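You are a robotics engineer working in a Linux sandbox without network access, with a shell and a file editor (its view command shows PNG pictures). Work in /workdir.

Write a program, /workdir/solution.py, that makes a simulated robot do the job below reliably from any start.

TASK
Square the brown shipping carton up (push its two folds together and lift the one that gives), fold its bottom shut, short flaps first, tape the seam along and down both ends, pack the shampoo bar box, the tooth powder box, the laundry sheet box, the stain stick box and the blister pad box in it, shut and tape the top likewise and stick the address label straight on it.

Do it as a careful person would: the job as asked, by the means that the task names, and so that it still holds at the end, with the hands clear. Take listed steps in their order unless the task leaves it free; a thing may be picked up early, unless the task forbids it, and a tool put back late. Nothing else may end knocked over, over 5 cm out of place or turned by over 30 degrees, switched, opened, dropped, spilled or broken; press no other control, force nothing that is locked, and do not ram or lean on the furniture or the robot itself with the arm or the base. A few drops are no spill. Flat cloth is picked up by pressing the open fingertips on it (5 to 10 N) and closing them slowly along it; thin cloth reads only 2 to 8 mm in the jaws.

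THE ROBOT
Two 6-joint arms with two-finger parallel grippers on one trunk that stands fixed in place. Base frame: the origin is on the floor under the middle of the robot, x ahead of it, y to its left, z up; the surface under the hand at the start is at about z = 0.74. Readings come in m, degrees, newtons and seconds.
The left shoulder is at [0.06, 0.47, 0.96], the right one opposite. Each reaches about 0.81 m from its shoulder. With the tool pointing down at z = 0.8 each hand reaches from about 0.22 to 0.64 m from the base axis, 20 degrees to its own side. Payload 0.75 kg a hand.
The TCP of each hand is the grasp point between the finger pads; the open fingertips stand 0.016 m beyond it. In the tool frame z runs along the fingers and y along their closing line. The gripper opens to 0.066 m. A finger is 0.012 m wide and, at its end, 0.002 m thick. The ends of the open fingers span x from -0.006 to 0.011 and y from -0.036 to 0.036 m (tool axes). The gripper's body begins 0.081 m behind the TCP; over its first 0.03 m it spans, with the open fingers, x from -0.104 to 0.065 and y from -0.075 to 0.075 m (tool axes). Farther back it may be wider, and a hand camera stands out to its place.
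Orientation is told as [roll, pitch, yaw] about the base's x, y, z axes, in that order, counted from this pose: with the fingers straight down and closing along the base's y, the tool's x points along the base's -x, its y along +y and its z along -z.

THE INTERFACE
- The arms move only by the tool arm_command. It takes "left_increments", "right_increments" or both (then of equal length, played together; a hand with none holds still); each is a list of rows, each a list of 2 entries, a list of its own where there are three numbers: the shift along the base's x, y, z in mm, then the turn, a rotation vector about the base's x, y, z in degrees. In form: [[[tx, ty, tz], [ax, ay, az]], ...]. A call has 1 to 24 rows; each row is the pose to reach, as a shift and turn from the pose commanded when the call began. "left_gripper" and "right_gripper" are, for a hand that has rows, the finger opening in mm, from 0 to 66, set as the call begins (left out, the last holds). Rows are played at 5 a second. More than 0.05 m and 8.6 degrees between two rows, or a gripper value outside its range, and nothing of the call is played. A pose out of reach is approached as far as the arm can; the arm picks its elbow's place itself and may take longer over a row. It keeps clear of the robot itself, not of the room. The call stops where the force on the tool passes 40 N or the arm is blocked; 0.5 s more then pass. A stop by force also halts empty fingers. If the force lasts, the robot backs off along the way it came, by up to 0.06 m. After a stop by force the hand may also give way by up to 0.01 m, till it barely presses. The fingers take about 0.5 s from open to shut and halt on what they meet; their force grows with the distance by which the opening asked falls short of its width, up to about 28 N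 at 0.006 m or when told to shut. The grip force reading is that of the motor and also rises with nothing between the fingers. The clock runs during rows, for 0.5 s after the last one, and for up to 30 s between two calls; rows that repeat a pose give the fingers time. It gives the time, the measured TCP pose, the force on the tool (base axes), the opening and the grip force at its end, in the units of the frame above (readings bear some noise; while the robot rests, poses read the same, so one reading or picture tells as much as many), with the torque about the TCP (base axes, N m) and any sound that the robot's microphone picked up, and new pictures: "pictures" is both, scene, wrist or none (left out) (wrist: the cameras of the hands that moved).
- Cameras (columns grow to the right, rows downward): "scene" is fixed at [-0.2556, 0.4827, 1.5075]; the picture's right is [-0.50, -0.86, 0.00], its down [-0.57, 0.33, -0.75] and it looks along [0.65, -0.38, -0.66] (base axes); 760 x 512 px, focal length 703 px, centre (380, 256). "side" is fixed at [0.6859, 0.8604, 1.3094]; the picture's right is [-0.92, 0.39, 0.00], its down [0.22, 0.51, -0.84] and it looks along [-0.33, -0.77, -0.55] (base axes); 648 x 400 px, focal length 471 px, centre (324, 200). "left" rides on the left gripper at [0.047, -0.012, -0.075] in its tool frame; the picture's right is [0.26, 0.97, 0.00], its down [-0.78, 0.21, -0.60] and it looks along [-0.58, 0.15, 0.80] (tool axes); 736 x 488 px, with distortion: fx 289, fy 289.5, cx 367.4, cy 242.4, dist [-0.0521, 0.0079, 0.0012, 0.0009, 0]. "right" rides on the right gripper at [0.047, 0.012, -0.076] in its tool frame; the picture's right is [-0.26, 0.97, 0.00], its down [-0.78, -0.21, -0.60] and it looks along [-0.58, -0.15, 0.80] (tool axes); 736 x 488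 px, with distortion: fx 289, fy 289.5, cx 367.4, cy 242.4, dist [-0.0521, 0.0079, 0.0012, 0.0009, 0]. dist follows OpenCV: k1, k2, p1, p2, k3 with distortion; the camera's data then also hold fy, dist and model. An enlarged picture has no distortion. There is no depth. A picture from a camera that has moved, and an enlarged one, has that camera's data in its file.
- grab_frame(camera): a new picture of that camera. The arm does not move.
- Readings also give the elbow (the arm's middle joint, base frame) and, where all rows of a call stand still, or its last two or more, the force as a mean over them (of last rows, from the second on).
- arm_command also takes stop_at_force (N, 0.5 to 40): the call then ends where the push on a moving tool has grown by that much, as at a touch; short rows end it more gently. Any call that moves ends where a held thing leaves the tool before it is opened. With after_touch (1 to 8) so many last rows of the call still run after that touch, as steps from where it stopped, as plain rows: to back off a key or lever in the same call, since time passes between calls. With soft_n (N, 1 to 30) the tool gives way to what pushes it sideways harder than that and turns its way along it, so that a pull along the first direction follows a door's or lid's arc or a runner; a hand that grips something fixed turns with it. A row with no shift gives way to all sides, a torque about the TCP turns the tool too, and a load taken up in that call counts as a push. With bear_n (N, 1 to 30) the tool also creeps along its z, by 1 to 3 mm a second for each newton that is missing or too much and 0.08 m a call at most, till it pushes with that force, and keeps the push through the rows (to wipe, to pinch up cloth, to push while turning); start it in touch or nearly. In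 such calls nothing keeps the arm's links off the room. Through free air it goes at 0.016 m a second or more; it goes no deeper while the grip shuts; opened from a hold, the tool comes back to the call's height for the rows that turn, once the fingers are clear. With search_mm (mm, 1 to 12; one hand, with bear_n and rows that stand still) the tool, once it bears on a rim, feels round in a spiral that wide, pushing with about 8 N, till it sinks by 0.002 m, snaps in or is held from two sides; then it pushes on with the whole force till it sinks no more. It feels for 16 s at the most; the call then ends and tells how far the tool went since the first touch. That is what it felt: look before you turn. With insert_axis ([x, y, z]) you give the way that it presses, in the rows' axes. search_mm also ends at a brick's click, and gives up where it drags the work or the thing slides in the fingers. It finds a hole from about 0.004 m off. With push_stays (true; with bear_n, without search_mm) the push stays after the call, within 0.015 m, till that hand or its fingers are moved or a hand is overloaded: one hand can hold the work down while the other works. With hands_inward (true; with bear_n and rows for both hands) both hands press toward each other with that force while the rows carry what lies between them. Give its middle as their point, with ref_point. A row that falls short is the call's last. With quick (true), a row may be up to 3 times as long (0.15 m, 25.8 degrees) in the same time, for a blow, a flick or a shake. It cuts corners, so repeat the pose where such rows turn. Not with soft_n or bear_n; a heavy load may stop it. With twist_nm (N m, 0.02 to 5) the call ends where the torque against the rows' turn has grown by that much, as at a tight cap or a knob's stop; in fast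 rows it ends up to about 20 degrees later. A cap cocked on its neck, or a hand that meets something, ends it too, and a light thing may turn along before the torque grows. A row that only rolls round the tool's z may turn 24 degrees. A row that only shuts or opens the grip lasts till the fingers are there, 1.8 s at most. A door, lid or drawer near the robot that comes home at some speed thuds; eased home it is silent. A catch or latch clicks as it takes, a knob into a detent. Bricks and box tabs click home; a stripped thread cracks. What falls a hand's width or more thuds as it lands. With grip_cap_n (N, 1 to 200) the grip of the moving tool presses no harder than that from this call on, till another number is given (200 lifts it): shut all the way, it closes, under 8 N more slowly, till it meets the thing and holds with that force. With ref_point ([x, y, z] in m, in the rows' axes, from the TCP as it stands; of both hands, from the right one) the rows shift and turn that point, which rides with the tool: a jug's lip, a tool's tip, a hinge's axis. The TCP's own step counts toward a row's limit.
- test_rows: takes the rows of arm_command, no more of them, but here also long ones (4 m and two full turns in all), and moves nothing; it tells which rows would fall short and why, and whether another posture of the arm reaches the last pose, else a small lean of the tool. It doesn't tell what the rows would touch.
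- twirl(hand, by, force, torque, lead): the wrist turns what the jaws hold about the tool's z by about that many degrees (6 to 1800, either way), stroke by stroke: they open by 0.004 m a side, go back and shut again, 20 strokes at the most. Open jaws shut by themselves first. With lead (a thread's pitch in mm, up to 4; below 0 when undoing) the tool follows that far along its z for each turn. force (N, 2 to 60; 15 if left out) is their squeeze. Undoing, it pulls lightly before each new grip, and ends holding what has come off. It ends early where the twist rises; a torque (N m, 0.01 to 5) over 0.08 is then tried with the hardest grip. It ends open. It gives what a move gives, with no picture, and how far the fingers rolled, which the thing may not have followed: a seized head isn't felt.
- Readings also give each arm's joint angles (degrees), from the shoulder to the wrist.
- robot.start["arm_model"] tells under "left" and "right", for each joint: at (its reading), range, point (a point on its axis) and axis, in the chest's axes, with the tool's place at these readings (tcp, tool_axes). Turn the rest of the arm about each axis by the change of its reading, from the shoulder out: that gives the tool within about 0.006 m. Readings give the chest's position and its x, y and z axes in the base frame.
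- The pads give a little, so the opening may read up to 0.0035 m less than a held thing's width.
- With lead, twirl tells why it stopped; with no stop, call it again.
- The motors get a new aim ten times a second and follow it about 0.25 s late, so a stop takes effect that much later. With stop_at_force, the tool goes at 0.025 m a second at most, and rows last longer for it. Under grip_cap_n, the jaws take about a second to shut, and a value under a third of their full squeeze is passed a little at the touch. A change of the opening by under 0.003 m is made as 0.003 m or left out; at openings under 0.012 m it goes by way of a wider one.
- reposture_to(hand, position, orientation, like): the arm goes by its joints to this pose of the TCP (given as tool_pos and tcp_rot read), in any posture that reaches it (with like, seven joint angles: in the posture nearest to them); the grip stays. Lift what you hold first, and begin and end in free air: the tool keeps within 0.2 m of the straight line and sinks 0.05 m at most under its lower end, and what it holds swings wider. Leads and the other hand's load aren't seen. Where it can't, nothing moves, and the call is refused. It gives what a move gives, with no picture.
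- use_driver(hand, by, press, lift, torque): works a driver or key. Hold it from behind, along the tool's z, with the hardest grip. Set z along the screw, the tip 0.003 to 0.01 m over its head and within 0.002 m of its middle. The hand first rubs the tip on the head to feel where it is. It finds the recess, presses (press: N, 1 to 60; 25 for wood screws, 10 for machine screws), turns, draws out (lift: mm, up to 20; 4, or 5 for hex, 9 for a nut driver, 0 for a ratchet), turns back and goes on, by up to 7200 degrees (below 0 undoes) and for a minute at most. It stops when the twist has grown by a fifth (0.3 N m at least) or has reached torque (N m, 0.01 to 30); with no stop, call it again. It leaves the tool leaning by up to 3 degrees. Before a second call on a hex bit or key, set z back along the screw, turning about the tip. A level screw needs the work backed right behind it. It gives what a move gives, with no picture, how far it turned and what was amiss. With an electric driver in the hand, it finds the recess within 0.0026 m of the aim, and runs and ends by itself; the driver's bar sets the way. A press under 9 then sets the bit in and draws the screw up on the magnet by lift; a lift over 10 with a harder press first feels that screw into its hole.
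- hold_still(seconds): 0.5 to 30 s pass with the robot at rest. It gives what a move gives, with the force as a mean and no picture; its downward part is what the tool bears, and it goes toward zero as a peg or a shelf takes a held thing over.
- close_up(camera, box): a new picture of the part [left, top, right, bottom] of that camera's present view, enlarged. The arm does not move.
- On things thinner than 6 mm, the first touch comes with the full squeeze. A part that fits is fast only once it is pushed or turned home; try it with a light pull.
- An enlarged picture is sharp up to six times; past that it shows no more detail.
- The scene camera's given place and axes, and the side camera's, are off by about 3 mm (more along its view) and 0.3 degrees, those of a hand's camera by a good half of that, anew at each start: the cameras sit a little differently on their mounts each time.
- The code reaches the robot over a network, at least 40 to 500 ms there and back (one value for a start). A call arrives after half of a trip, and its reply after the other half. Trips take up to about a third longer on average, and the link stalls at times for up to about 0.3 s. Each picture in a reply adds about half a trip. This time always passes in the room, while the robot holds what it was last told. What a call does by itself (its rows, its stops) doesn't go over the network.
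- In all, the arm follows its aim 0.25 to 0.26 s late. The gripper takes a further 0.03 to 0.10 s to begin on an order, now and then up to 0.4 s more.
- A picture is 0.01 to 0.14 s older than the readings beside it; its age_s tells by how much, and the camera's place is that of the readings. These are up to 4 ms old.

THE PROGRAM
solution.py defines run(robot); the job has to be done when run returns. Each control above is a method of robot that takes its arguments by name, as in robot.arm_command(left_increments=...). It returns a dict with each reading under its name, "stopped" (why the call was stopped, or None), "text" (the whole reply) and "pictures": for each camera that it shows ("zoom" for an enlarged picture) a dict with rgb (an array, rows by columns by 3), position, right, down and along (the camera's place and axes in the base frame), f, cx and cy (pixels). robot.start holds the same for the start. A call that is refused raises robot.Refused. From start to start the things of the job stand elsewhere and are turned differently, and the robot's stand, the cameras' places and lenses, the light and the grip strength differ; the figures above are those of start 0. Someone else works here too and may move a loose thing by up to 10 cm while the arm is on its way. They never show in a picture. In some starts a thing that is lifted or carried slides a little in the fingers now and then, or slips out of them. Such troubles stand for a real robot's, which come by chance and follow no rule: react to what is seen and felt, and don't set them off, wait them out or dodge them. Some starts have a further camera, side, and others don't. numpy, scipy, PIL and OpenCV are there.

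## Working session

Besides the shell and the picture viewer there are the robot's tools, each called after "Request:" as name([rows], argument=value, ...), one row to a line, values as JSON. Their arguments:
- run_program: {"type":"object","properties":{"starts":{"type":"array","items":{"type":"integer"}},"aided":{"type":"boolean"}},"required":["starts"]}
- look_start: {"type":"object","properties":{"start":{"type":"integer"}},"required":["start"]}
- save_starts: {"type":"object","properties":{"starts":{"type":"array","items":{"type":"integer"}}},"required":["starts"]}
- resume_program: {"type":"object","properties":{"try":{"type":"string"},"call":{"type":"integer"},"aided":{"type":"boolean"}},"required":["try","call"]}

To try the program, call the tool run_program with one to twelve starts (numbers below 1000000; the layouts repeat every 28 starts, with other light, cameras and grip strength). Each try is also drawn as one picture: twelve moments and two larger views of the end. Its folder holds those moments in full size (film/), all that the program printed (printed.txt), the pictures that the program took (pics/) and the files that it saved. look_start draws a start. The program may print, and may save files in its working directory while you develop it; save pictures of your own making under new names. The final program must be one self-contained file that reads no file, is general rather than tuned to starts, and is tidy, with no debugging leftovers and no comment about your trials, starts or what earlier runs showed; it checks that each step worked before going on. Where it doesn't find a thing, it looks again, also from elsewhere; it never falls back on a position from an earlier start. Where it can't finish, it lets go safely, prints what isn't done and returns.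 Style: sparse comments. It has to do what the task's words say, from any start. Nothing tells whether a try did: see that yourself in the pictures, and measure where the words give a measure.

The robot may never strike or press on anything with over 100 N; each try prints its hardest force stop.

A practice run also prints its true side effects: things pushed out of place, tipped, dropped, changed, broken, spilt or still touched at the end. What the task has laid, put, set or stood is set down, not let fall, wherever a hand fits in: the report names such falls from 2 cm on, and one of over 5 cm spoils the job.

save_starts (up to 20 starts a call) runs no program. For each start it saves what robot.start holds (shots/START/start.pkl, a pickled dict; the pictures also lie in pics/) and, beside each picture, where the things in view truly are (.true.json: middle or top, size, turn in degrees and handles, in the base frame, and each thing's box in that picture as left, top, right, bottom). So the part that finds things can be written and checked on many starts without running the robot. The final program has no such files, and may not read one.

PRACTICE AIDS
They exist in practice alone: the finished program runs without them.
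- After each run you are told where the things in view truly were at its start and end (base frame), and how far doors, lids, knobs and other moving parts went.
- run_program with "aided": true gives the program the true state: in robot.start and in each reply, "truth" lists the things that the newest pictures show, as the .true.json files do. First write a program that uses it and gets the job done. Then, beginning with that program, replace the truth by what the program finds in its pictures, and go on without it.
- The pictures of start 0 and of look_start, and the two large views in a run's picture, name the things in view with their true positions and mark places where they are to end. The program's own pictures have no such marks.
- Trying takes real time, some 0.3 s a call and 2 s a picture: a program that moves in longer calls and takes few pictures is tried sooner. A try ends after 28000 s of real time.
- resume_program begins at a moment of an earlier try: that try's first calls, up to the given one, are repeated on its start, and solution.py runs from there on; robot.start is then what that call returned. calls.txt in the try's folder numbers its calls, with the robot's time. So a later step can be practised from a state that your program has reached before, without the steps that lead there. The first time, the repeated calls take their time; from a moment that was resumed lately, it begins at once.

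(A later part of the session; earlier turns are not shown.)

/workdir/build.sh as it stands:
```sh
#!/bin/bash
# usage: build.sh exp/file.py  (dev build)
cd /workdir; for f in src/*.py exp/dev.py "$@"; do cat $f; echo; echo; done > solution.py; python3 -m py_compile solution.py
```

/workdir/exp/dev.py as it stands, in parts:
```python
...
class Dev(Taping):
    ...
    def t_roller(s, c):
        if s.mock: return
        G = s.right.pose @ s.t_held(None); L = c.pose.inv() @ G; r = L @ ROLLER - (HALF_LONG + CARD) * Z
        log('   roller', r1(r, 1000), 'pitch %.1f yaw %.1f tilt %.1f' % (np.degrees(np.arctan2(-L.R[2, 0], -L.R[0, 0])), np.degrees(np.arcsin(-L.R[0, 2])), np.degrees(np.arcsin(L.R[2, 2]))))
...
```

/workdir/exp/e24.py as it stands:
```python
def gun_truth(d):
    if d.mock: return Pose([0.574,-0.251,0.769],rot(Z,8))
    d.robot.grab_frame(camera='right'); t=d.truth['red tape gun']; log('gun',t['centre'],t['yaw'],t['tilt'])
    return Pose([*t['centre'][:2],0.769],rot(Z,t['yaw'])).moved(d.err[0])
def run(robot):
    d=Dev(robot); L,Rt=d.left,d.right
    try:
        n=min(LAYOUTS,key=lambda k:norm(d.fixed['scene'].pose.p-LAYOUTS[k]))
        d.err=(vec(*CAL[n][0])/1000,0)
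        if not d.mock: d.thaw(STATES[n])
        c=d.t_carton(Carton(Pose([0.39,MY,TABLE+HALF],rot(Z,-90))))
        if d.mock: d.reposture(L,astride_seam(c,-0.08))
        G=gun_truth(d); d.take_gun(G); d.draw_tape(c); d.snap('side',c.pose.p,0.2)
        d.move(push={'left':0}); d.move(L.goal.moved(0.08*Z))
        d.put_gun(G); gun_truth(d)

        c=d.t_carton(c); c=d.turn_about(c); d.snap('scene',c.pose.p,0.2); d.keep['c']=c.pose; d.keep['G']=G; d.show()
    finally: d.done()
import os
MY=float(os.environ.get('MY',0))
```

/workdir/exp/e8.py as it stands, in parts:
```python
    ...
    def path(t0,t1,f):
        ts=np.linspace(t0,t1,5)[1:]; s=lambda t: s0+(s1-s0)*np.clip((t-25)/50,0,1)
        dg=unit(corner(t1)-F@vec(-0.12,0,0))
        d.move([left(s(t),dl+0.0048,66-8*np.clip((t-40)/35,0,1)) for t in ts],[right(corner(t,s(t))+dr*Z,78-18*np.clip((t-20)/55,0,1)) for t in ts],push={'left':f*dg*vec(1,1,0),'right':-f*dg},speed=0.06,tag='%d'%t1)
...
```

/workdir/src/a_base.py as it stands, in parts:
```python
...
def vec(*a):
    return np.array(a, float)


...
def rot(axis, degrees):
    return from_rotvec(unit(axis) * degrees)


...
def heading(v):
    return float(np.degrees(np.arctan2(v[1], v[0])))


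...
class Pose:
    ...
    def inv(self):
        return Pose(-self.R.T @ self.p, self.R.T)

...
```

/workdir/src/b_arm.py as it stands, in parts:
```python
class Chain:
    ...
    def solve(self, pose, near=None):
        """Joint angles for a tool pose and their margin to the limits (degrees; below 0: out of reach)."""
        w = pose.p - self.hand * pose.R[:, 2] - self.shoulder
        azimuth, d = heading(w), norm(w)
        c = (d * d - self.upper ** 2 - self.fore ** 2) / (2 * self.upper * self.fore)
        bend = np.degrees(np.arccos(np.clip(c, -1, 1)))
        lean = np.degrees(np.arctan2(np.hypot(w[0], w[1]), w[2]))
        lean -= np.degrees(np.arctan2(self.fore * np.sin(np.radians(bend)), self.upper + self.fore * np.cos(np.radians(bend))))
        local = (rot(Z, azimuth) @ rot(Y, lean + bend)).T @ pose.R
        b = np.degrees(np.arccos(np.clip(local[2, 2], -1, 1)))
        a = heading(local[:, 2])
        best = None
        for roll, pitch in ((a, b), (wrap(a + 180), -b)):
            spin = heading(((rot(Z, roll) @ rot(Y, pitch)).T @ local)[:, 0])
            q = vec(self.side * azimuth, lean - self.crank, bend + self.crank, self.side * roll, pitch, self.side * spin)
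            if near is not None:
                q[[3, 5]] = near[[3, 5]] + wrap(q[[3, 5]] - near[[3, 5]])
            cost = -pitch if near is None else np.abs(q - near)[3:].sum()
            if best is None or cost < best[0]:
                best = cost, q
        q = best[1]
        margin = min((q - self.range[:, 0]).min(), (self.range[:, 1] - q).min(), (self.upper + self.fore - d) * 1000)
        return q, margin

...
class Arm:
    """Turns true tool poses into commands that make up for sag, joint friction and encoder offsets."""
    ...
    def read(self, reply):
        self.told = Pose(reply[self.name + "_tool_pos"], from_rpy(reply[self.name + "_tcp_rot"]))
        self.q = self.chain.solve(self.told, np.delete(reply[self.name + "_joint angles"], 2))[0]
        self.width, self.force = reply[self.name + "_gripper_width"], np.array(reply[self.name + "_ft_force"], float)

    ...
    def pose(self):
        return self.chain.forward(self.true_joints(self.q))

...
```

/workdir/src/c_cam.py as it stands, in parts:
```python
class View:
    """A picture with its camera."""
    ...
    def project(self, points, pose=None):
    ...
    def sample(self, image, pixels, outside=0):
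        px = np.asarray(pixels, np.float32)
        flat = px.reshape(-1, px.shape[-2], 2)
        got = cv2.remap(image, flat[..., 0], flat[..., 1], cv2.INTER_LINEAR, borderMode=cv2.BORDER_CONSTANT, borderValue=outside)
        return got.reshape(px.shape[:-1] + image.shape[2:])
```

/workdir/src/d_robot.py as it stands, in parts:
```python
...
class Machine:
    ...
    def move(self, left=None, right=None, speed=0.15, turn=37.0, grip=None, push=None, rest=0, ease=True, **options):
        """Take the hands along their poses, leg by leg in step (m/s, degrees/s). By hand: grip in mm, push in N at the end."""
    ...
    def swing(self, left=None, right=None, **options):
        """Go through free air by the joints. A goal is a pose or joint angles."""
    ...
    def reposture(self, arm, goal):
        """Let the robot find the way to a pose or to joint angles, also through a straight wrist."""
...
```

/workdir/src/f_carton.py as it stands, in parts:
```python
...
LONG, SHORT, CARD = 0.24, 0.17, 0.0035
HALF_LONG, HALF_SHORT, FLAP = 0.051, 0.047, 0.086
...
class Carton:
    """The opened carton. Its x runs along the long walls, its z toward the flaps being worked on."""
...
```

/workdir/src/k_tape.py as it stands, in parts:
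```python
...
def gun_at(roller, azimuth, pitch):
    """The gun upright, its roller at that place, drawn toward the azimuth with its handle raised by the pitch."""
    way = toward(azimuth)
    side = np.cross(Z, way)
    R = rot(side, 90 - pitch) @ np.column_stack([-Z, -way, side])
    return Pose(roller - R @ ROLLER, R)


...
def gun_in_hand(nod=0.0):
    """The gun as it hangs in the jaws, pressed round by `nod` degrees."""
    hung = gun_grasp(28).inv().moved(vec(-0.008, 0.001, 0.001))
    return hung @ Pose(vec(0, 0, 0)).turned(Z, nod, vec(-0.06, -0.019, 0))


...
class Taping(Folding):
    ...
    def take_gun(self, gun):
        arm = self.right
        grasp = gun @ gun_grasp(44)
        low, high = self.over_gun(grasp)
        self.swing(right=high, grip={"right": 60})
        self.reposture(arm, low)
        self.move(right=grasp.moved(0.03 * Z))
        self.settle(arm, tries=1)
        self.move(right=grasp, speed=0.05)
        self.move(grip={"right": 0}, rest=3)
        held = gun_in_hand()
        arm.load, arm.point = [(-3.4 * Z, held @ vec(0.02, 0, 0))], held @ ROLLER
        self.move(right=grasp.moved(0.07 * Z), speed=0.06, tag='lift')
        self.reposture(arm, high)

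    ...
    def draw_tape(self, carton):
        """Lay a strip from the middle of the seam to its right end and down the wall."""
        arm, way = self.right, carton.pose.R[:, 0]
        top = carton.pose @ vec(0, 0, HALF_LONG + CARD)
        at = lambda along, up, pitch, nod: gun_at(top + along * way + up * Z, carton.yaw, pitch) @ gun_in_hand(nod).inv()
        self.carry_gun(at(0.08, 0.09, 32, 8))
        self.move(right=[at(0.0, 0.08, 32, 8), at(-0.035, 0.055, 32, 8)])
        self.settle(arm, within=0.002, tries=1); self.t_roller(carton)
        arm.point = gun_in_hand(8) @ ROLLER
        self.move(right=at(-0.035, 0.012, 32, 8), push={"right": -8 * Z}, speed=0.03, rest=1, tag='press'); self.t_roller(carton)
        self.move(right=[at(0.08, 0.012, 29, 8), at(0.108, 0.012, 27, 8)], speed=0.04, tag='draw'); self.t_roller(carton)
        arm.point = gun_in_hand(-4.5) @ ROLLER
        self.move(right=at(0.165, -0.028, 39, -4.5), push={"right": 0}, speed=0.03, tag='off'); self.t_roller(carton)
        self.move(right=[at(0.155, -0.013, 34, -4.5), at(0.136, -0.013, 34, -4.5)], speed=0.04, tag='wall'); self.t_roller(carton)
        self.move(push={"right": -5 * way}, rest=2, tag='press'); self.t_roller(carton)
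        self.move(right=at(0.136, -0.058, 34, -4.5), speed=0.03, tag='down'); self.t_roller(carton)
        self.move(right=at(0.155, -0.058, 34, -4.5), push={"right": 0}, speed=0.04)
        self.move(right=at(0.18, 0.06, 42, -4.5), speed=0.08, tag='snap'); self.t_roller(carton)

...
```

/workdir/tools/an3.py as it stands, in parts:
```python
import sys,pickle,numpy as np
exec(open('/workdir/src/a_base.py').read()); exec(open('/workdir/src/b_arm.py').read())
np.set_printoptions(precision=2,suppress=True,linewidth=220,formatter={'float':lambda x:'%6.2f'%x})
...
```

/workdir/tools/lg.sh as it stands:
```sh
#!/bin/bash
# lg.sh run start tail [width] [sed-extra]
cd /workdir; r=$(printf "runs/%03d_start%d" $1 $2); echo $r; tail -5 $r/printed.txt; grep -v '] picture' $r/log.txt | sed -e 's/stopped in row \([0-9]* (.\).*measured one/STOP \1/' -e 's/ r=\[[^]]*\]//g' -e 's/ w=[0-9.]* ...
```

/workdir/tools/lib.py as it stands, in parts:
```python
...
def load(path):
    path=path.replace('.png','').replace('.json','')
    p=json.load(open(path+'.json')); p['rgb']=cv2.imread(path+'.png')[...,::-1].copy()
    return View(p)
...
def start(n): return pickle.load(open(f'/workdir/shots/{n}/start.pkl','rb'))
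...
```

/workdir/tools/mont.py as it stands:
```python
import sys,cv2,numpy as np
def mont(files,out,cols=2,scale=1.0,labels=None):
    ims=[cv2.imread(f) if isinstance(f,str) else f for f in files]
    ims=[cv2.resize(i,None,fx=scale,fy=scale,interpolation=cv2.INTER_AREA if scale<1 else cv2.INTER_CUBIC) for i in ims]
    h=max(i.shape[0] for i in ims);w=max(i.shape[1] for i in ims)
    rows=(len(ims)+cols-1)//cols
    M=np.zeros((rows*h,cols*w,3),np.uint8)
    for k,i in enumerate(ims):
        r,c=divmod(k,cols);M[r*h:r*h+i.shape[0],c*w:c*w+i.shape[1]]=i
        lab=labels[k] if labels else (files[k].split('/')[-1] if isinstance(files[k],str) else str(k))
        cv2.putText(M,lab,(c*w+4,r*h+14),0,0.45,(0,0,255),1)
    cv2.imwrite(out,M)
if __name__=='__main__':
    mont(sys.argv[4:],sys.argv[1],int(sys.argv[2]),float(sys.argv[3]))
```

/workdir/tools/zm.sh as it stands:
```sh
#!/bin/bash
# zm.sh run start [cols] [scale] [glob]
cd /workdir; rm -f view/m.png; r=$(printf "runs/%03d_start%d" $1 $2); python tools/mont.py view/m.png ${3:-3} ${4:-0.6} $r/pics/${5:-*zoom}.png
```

```bash
cd /workdir; cat tools/lib.py | head -50; cat > tools/rect.py <<'E'
"""rect.py PIC.png cx cy yaw z half out"""
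import sys,json,numpy as np,cv2
G={'__name__':'x'}; exec(open('/workdir/src/a_base.py').read()+'\n'+open('/workdir/src/c_cam.py').read(),G); globals().update({k:v for k,v in G.items() if k[0]!='_'})
f=sys.argv[1]; cx,cy,yaw,z,half=map(float,sys.argv[2:7])
j=json.load(open(f[:-4]+'.json')); j['rgb']=cv2.imread(f)[...,::-1]; v=View(j)
n=800; u=np.linspace(-half,half,n); U,V=np.meshgrid(u,-u)
P=Pose([cx,cy,z],rot(Z,yaw))@np.dstack([U,V,0*U]); im=v.sample(np.ascontiguousarray(v.rgb),v.project(P))[...,::-1].copy()
for g in np.arange(-0.2,0.21,0.02):
    k=int((g+half)/(2*half)*n); c=(255,255,255) if abs(g)<1e-6 else (90,90,90)
    o=im.copy(); cv2.line(o,(k,0),(k,n),c); cv2.line(o,(0,k),(n,k),c); im=cv2.addWeighted(im,.6,o,.4,0)
cv2.imwrite(sys.argv[7],im[200:600])
E
ls runs/045_start9/pics; cat runs/045_start9/pics/106_right.json | head -c 600
```

```text
import sys,pickle,json,glob,os,numpy as np
for f in sorted(glob.glob('/workdir/src/*.py')): exec(compile(open(f).read(),f,'exec'))
np.set_printoptions(precision=2,suppress=True,linewidth=220)
def load(path):
    path=path.replace('.png','').replace('.json','')
    p=json.load(open(path+'.json')); p['rgb']=cv2.imread(path+'.png')[...,::-1].copy()
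    return View(p)
def draw(v,segs,pose=None,scale=1,img=None,col=(255,0,0)):
    if img is None: img=cv2.resize(v.rgb[...,::-1],None,fx=scale,fy=scale,interpolation=cv2.INTER_CUBIC)
    for a,b in segs:
        px=(v.project(np.linspace(a,b,12),pose)+0.5)*scale-0.5
        cv2.polylines(img,[np.round(px*16).astype(np.int32)],False,col,1,cv2.LINE_AA,4)
    return img
def tile(imgs,cols,path='/workdir/view/m.png'):
    h=max(i.shape[0] for i in imgs); w=max(i.shape[1] for i in imgs); rows=-(-len(imgs)//cols)
    out=np.zeros((rows*h,cols*w,3),np.uint8)
    for k,i in enumerate(imgs): out[k//cols*h:k//cols*h+i.shape[0],k%cols*w:k%cols*w+i.shape[1]]=i
    cv2.imwrite(path,out)
def truth(n):
    th={}
    for f in glob.glob(f'/workdir/shots/{n}/pics/*.true.json'):
        for t in json.load(open(f))['things']: th[t['name'].replace('brown shipping carton','C').strip()]=t
    return th
def start(n): return pickle.load(open(f'/workdir/shots/{n}/start.pkl','rb'))
def flat_from(th):
    if 'C' in th: t=th['C']; return Pose([*t['centre'][:2],0.74],rot(Z,t['yaw']))
    t=th['C left wall']; R=rot(Z,heading(t['axis'])+90); return Pose(vec(*t['centre'][:2],0.74)+0.035*R[:,0],R)
def flat_of(n): return flat_from(truth(n))
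101_side.json
101_side.png
102_scene.json
102_scene.png
103_side.json
103_side.png
104_side.json
104_side.png
105_scene.json
105_scene.png
106_right.json
106_right.png
130_zoom.json
130_zoom.png
{"position": [0.3577, -0.2815, 1.0796], "right": [0.3141, 0.9464, 0.075], "down": [0.7679, -0.2997, 0.566], "along": [0.5582, -0.1203, -0.821], "f": 289.0, "cx": 367.4, "cy": 242.4, "fy": 289.5, "dist": [-0.0521, 0.0079, 0.0012, 0.0009, 0], "model": "radial", "age_s": 0.036}
```

```bash
cd /workdir; python3 tools/rect.py runs/045_start9/pics/106_right.png 0.574 -0.251 8 0.79 0.2 view/m.png; python3 tools/mont.py view/m2.png 2 1 view/m.png runs/045_start9/pics/106_right.png
```

```text
(no output)
```

View /workdir/view/m2.png

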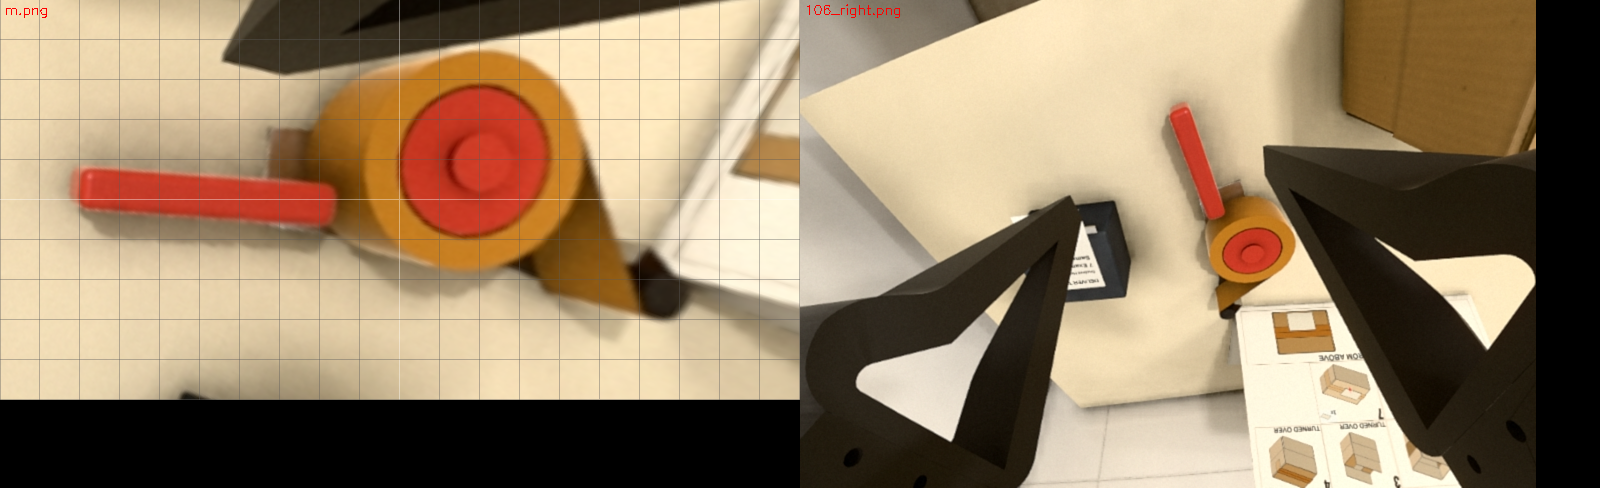

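```bash
cd /workdir; cat > /tmp/t3.py <<'E'
import sys; sys.path.insert(0,'/workdir/tools')
from lib import *
R=Arm('right',start(9))
for x,y,yaw in((0.39,0,-90),(0.39,0.05,-90),(0.39,-0.05,-90),(0.39,-0.05,-100),(0.42,0,-90),(0.39,0,-100)):
  for z in (0.876,0.798):
    c=Carton(Pose([x,y,z],rot(Z,yaw))); way=c.pose.R[:,0]; top=c.pose@vec(0,0,HALF_LONG+CARD)
    at=lambda along,up,pitch,nod: gun_at(top+along*way+up*Z,c.yaw,pitch)@gun_in_hand(nod).inv()
    print(x,y,yaw,z,[ (np.round(R.chain.solve(at(*k))[0][[0,3,4,5]]).astype(int).tolist(),int(R.chain.solve(at(*k))[1])) for k in [(-0.035,0.012,32,8),(0.108,0.012,27,8),(0.15,-0.013,15,-4.5),(0.136,-0.06,15,-4.5),(0.15,-0.013,5,-4.5),(0.2,0.03,30,-4.5)]])
E
python3 /tmp/t3.py
```

```text
0.39 0 -90 0.876 [([26, 55, 95, 13], 30), ([5, 53, 106, -8], 19), ([-8, 59, 112, -40], 13), ([-6, 58, 107, -46], 18), ([-10, 60, 115, -52], 10), ([-9, 55, 119, -18], 6)]
0.39 0 -90 0.798 [([26, 54, 87, 2], 38), ([5, 50, 98, -19], 27), ([-8, 56, 106, -50], 19), ([-6, 56, 102, -55], 24), ([-10, 57, 110, -61], 15), ([-9, 50, 111, -30], 14)]
0.39 0.05 -90 0.876 [([31, 55, 93, 19], 33), ([12, 55, 101, -3], 24), ([-1, 64, 107, -38], 18), ([1, 64, 103, -44], 23), ([-3, 66, 111, -51], 15), ([-2, 58, 114, -14], 12)]
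0.39 0.05 -90 0.798 [([31, 56, 85, 8], 41), ([12, 54, 94, -14], 32), ([-1, 61, 102, -48], 23), ([1, 62, 98, -53], 27), ([-3, 63, 106, -60], 19), ([-2, 54, 106, -26], 19)]
0.39 -0.05 -90 0.876 [([20, 54, 99, 8], 27), ([-2, 49, 112, -13], 14), ([-15, 54, 118, -43], 8), ([-13, 53, 112, -48], 13), ([-17, 55, 120, -54], 6), ([-16, 52, 125, -21], 0)]
0.39 -0.05 -90 0.798 [([20, 53, 91, -3], 35), ([-2, 46, 103, -23], 23), ([-15, 50, 111, -52], 15), ([-13, 50, 106, -57], 20), ([-17, 51, 114, -62], 11), ([-16, 46, 116, -33], 9)]
0.39 -0.05 -100 0.876 [([21, 55, 88, 12], 38), ([-4, 52, 103, -11], 23), ([-20, 55, 110, -48], 16), ([-18, 55, 103, -54], 22), ([-22, 55, 111, -62], 14), ([-21, 52, 118, -23], 7)]
0.39 -0.05 -100 0.798 [([21, 57, 80, 0], 46), ([-4, 50, 94, -22], 32), ([-20, 52, 101, -59], 24), ([-18, 53, 96, -65], 30), ([-22, 52, 104, -72], 21), ([-21, 47, 109, -35], 17)]
0.42 0 -90 0.876 [([24, 55, 99, 15], 27), ([5, 53, 108, -6], 17), ([-8, 61, 114, -37], 12), ([-6, 60, 109, -42], 16), ([-9, 63, 117, -48], 9), ([-8, 56, 120, -15], 5)]
0.42 0 -90 0.798 [([24, 54, 91, 4], 35), ([5, 50, 100, -17], 25), ([-8, 57, 108, -47], 17), ([-6, 57, 104, -51], 21), ([-9, 59, 112, -57], 13), ([-8, 51, 113, -27], 13)]
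0.39 0 -100 0.876 [([27, 56, 83, 16], 42), ([5, 55, 96, -6], 29), ([-12, 62, 104, -45], 22), ([-9, 62, 98, -53], 27), ([-14, 62, 107, -61], 19), ([-13, 56, 112, -18], 14)]
0.39 0 -100 0.798 [([27, 58, 76, 5], 50), ([5, 55, 88, -18], 38), ([-12, 59, 97, -58], 29), ([-9, 61, 92, -64], 33), ([-14, 59, 100, -72], 25), ([-13, 52, 103, -31], 23)]
```

```bash
cd /workdir; python3 - <<'E'
p='src/b_arm.py'; s=open(p).read()
s=s.replace('''        a = heading(local[:, 2])
        best = None
''','''        a = heading(local[:, 2])
        if near is not None and b < 1.5:
            a, b = self.side * near[3], b * np.cos(np.radians(a - self.side * near[3]))
        best = None
''')
open(p,'w').write(s)
p='src/k_tape.py'; s=open(p).read()
s=s.replace("self.reposture(arm, low)","self.swing(right=low, speed=0.12)").replace("self.reposture(arm, high)","self.swing(right=high, speed=0.12)")
old=s[s.index("        self.move(right=[at(0.155, -0.013"):s.index("        self.move(right=at(0.18, 0.06")]
new='''        self.move(right=[at(0.16, -0.016, 14, -4.5), at(0.136, -0.014, 14, -4.5)], speed=0.05, tag='wall'); self.t_roller(carton)
        self.move(push={"right": -7 * way}, rest=2, tag='press'); self.t_roller(carton)
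        self.move(right=at(0.136, -0.038, 14, -4.5), speed=0.025, tag='down'); self.t_roller(carton)
        self.move(right=at(0.136, -0.064, 14, -4.5), speed=0.025, tag='down'); self.t_roller(carton)
        self.move(right=at(0.155, -0.064, 14, -4.5), push={"right": 0}, speed=0.04)
'''
s=s.replace(old,new)
open(p,'w').write(s)
E
sed -i "s/G=gun_truth(d); d.take_gun(G)/d.move(push={'left':-20*Z}); G=gun_truth(d); d.take_gun(G)/" exp/e24.py; ./build.sh exp/state.py exp/e24.py; python3 tools/mock.py 9
```

```text
start 9 calls 41 t 94
```

Request:
resume_program(try="043_start9", call=76, aided=true)

```text
start 9: the program ran to its end; ended at 223 s after 52 calls; force stops 0; side effects: none; picture: runs/046_start9/film.png
truly, at the start (base frame, m): brown shipping carton middle [0.447, 0.091, 0.742], turned -94.0 degrees; shampoo bar box middle [0.374, 0.376, 0.757], turned -178.0 degrees; brown shipping carton inside top [0.402, 0.095, 0.828], turned -94.0 degrees; tooth powder box middle [0.51, 0.356, 0.758], turned -23.0 degrees; laundry sheet box middle [0.598, 0.466, 0.755], turned 5.0 degrees; stain stick box middle [0.545, 0.561, 0.756], turned -170.0 degrees; blister pad box middle [0.732, 0.308, 0.753], turned -6.0 degrees; address label middle [0.538, -0.456, 0.815], turned -97.0 degrees; brown shipping carton back bottom flap middle [0.34, -0.071, 0.752], turned to 0.0 degrees (shut 90.0, open 0.0); brown shipping carton right bottom flap middle [0.341, -0.106, 0.745], turned to -0.0 degrees (shut 90.0, open 0.0); brown shipping carton front bottom flap middle [0.353, 0.098, 0.742], turned to 0.0 degrees (shut 90.0, open 0.0); brown shipping carton back wall middle [0.434, -0.078, 0.752], turned to 178.0 degrees (shut 90.0, open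 0.0); brown shipping carton left bottom flap middle [0.36, 0.133, 0.749], turned to 0.0 degrees (shut 90.0, open 0.0); brown shipping carton left wall middle [0.449, 0.126, 0.749], turned to 2.0 degrees (shut 90.0, open 0.0); brown shipping carton back top flap middle [0.527, -0.085, 0.752], turned to 0.0 degrees (shut 90.0, open 0.0); brown shipping carton front top flap middle [0.54, 0.084, 0.742], turned to 0.0 degrees (shut 90.0, open 0.0)
truly, at the end (base frame, m): brown shipping carton middle [0.472, 0.027, 0.876], turned 104.0 degrees; shampoo bar box middle [0.374, 0.376, 0.757], turned -178.0 degrees; brown shipping carton inside top [0.388, 0.006, 0.921], turned 104.0 degrees; tooth powder box middle [0.51, 0.356, 0.758], turned -23.0 degrees; laundry sheet box middle [0.598, 0.466, 0.755], turned 5.0 degrees; stain stick box middle [0.545, 0.561, 0.756], turned -170.0 degrees; blister pad box middle [0.732, 0.308, 0.753], turned -6.0 degrees; address label middle [0.538, -0.456, 0.815], turned -97.0 degrees; brown shipping carton left bottom flap middle [0.406, -0.07, 0.923], turned to 90.0 degrees (shut 90.0, open 0.0); brown shipping carton right bottom flap middle [0.369, 0.083, 0.923], turned to 90.0 degrees (shut 90.0, open 0.0); brown shipping carton back bottom flap middle [0.345, -0.004, 0.927], turned to 90.2 degrees (shut 90.0, open 0.0); brown shipping carton front bottom flap middle [0.43, 0.017, 0.927], turned to 90.2 degrees (shut 90.0, open 0.0); brown shipping carton left wall middle [0.416, -0.112, 0.876], turned to 89.8 degrees (shut 90.0, open 0.0); brown shipping carton right wall middle [0.359, 0.125, 0.876], turned to 89.8 degrees (shut 90.0, open 0.0); brown shipping carton back wall middle [0.303, -0.014, 0.876], turned to 90.2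 degrees (shut 90.0, open 0.0); brown shipping carton left top flap middle [0.416, -0.112, 0.787], turned to 0.0 degrees (shut 90.0, open 0.0)
truly, parts that move: brown shipping carton back bottom flap turns from 90 (shut) to 0 (open) degrees: 0 at the start, 0 to 90.3 on the way, 90.2 at the end; brown shipping carton right bottom flap turns from 90 (shut) to 0 (open) degrees: -0 at the start, -0 to 90 on the way, 90 at the end; brown shipping carton front bottom flap turns from 90 (shut) to 0 (open) degrees: 0 at the start, 0 to 90.3 on the way, 90.2 at the end; brown shipping carton back wall turns from 90 (shut) to 0 (open) degrees: 178 at the start, 90.1 to 178 on the way, 90.2 at the end; brown shipping carton left bottom flap turns from 90 (shut) to 0 (open) degrees: 0 at the start, 0 to 90 on the way, 90 at the end; brown shipping carton left wall turns from 90 (shut) to 0 (open) degrees: 2 at the start, 2 to 89.9 on the way, 89.8 at the end; brown shipping carton back top flap turns from 90 (shut) to 0 (open) degrees: 0 at the start, -1 to 0 on the way, -0.8 at the end; brown shipping carton front top flap turns from 90 (shut) to 0 (open) degrees: 0 at the start, 0 to 0 on the way, 0 at the end
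```

```bash
cd /workdir; tools/lg.sh 46 9 90 260 's/bbf=.*C=/C=/' | tail -n +10; tools/zm.sh 46 9 2 1
```

```text
[88] t=143.5 | r [501 -284 768] d=[2.5 -0.7 1.8] F=[-4 -3 5] # C=[299 1 876]/-87/89
[89] lift t=145.6 | r [498 -284 832] d=[-0.8 -0.9 -4.0] F=[2 2 -10] # C=[299 1 876]/-87/89
[90] t=148.6 | r [499 -285 1062] d=[0.3 -2.4 -3.8] F=[4 2 -10] # C=[299 1 876]/-87/89
[91] t=151.9 | r [383 -247 1163] d=[0.1 -0.5 -3.6] F=[-2 0 -4] # C=[299 1 876]/-87/89
[92] t=153.6 | r [377 -134 1127] d=[-0.8 -1.5 -3.8] F=[-5 -2 -4] # C=[299 1 876]/-87/89
[93] t=154.5 | r [379 -132 1130] d=[1.3 0.0 -0.8] F=[-7 -4 -7] # C=[299 1 876]/-87/89
held [-38.7, 21.2, 68.2] dip 27.6 side 0.5 w 21.7 [-0.57, 0.04, 0.15]
 roller [-14.3, -5.5, 35.2] pitch 39.3 yaw -0.1 tilt -1.0
[94] press t=157.0 | r [378 -130 1092] d=[0.1 1.9 4.7] F=[-5 -4 6] # C=[299 1 876]/-87/89 || heard: rip
held [-39.5, 19.2, 66.1] dip 28.6 side 4.6 w 22.8 [1.22, 0.12, -0.03]
 roller [-29.5, -0.4, 9.8] pitch 32.9 yaw 0.5 tilt 2.0
[95] draw t=161.9 | r [385 -284 1076] d=[0.0 2.9 2.4] F=[8 2 4] # C=[297 0 876]/-87/90 || heard: rip rip rip rip
held [-38.6, 21.4, 64.5] dip 28.3 side 6.1 w 23.4 [1.1, -0.03, -0.18]
 roller [111.0, -1.8, 9.9] pitch 27.1 yaw 0.7 tilt 1.8
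[96] off t=163.7 | r [387 -316 1064] d=[-0.0 -0.4 -1.6] F=[0 1 -2] # C=[299 2 876]/-87/89
held [-41.0, 15.7, 67.5] dip 28.0 side -3.3 w 22.5 [-0.43, -0.12, -0.21]
 roller [167.0, -3.6, -29.3] pitch 38.3 yaw -0.5 tilt -0.6
[97] wall t=166.8 | r [389 -341 998] d=[1.2 -0.4 -1.7] F=[10 -2 -8] # C=[299 2 876]/-87/89
held [-42.1, 13.9, 68.0] dip 28.3 side -3.7 w 22.5 [-0.46, 0.11, 0.19]
 roller [137.8, -2.5, -18.3] pitch 13.5 yaw -0.3 tilt -0.7
[98] press t=168.7 | r [386 -335 998] d=[-1.5 5.0 -1.8] F=[10 -6 -7] # C=[301 3 876]/-87/89 || heard: rip
held [-43.1, 14.2, 66.9] dip 28.8 side -4.2 w 22.6 [-0.78, -0.01, 0.16]
 roller [133.6, -4.9, -19.6] pitch 14.2 yaw -0.3 tilt -1.0
[99] down t=170.5 | r [386 -335 974] d=[-1.2 5.1 -1.9] F=[1 -4 0] # C=[301 3 876]/-87/89 || heard: rip
held [-43.3, 13.9, 66.7] dip 29.2 side -4.4 w 22.8 [-0.57, 0.09, -0.03]
 roller [134.2, -5.9, -45.9] pitch 14.8 yaw -0.3 tilt -1.5
[100] down t=172.4 | r [386 -335 948] d=[-1.6 5.5 -1.4] F=[1 -5 0] # C=[301 3 876]/-87/89
held [-42.6, 13.3, 66.8] dip 29.2 side -4.4 w 22.8 [-0.59, 0.13, -0.06]
 roller [133.9, -7.7, -71.9] pitch 14.8 yaw -0.4 tilt -1.9
[101] t=173.8 | r [389 -359 947] d=[0.7 -0.1 -2.5] F=[-3 2 -2] # C=[301 3 876]/-87/89
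[102] snap t=177.5 | r [387 -322 1161] d=[0.5 -0.5 -0.6] F=[-10 0 -8] # C=[301 3 876]/-87/89 || heard: snap
held [-41.1, 14.4, 67.0] dip 28.7 side -4.3 w 22.8 [-0.51, -0.12, -0.19]
 roller [185.0, -0.7, 58.9] pitch 41.8 yaw -1.0 tilt -0.4
[104] t=180.1 | l [391 87 945] d=[1.9 2.0 1.2] F=[1 0 -4] # C=[304 0 876]/-87/90
[105] t=181.6 | l [391 87 1024] d=[1.9 1.4 0.9] F=[0 -1 -5] # C=[304 0 876]/-87/90
[106] t=185.0 | r [500 -284 1065] d=[1.3 0.3 -1.0] F=[0 -1 -1] # C=[304 0 876]/-87/90
[107] t=188.1 | r [499 -285 835] d=[0.3 -0.6 -0.7] F=[0 0 -2] # C=[304 0 876]/-87/90
[108] nose t=189.8 | r [502 -284 809] d=[2.9 -0.4 2.6] F=[-5 -3 2] # C=[304 0 876]/-87/90
[109] down t=191.6 | r [501 -285 769] d=[1.9 -0.6 1.0] F=[-4 -3 3] # C=[304 0 876]/-87/90
[110] t=193.1 | r [502 -283 770] d=[3.3 0.9 1.9] F=[-3 -2 4] # C=[304 0 876]/-87/90
[111] off t=194.5 | r [502 -285 837] d=[3.2 -0.8 1.0] F=[1 1 -5] # C=[304 0 876]/-87/90
[112] t=197.6 | r [499 -284 1068] d=[0.4 -0.1 2.0] F=[2 -1 -4] # C=[304 0 876]/-87/90
gun [0.574, -0.249, 0.769] 11.0 0
carton [390.5, 4.1, 875.3] yaw -87.4 z [-0. -0. 1.] th 89.8 parts 10 res 2.2 C=[304, 0, 876]/-87/90
[116] t=203.1 | l [292 122 995] d=[0.6 -0.5 0.6] F=[5 -7 0] | r [478 -119 997] d=[0.5 0.9 3.3] F=[-4 -3 0] # C=[304 0 876]/-87/90
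[117] cage t=205.3 | l [300 114 925] d=[-0.7 -0.2 0.1] F=[-4 7 0] | r [469 -111 926] d=[0.4 0.7 2.6] F=[9 8 -1] # C=[304 0 876]/-87/90
[118] turn t=208.8 | l [487 98 925] d=[0.3 0.3 0.2] F=[-9 8 -1] | r [284 -94 926] d=[1.8 0.8 1.6] F=[-3 -6 -1] # C=[373 91 876]/-168/90
[119] t=210.5 | l [495 109 993] d=[1.0 1.7 -1.1] F=[-8 8 -4] | r [275 -102 996] d=[-0.3 2.4 1.5] F=[1 1 -4] # C=[373 91 876]/-168/90
carton [390.6, 6.0, 875.5] yaw -168.2 z [ 0. -0. 1.] th 89.8 parts 11 res 2.0 C=[373, 91, 876]/-168/90
[122] t=214.4 | l [245 66 995] d=[-2.2 -0.8 -0.2] F=[3 -8 2] | r [515 -69 992] d=[0.6 -2.4 1.9] F=[-10 -8 -3] # C=[373 91 876]/-168/90
[123] cage t=216.8 | l [256 60 924] d=[-1.0 -0.7 -0.3] F=[-3 7 -1] | r [513 -53 927] d=[0.6 0.3 2.5] F=[16 14 1] # C=[373 91 876]/-168/90
[124] turn t=220.7 | l [450 130 925] d=[0.1 0.9 1.0] F=[-6 6 -2] | r [323 -122 928] d=[3.5 -0.5 3.3] F=[6 7 1] # C=[473 27 876]/104/90
[125] t=222.4 | l [457 139 996] d=[-0.2 0.9 1.3] F=[1 0 -5] | r [313 -130 996] d=[0.4 1.3 1.7] F=[0 1 -4] # C=[472 27 876]/104/90
carton [387.5, 6.4, 875.3] yaw 103.6 z [-0. 0. 1.] th 89.8 parts 10 res 1.8 C=[472, 27, 876]/104/90
[128] t=222.4 | l [457 139 996] d=[-0.2 0.9 1.3] F=[1 0 -5] | r [313 -130 996] d=[0.4 1.3 1.7] F=[0 1 -4] # C=[472 27 876]/104/90
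```

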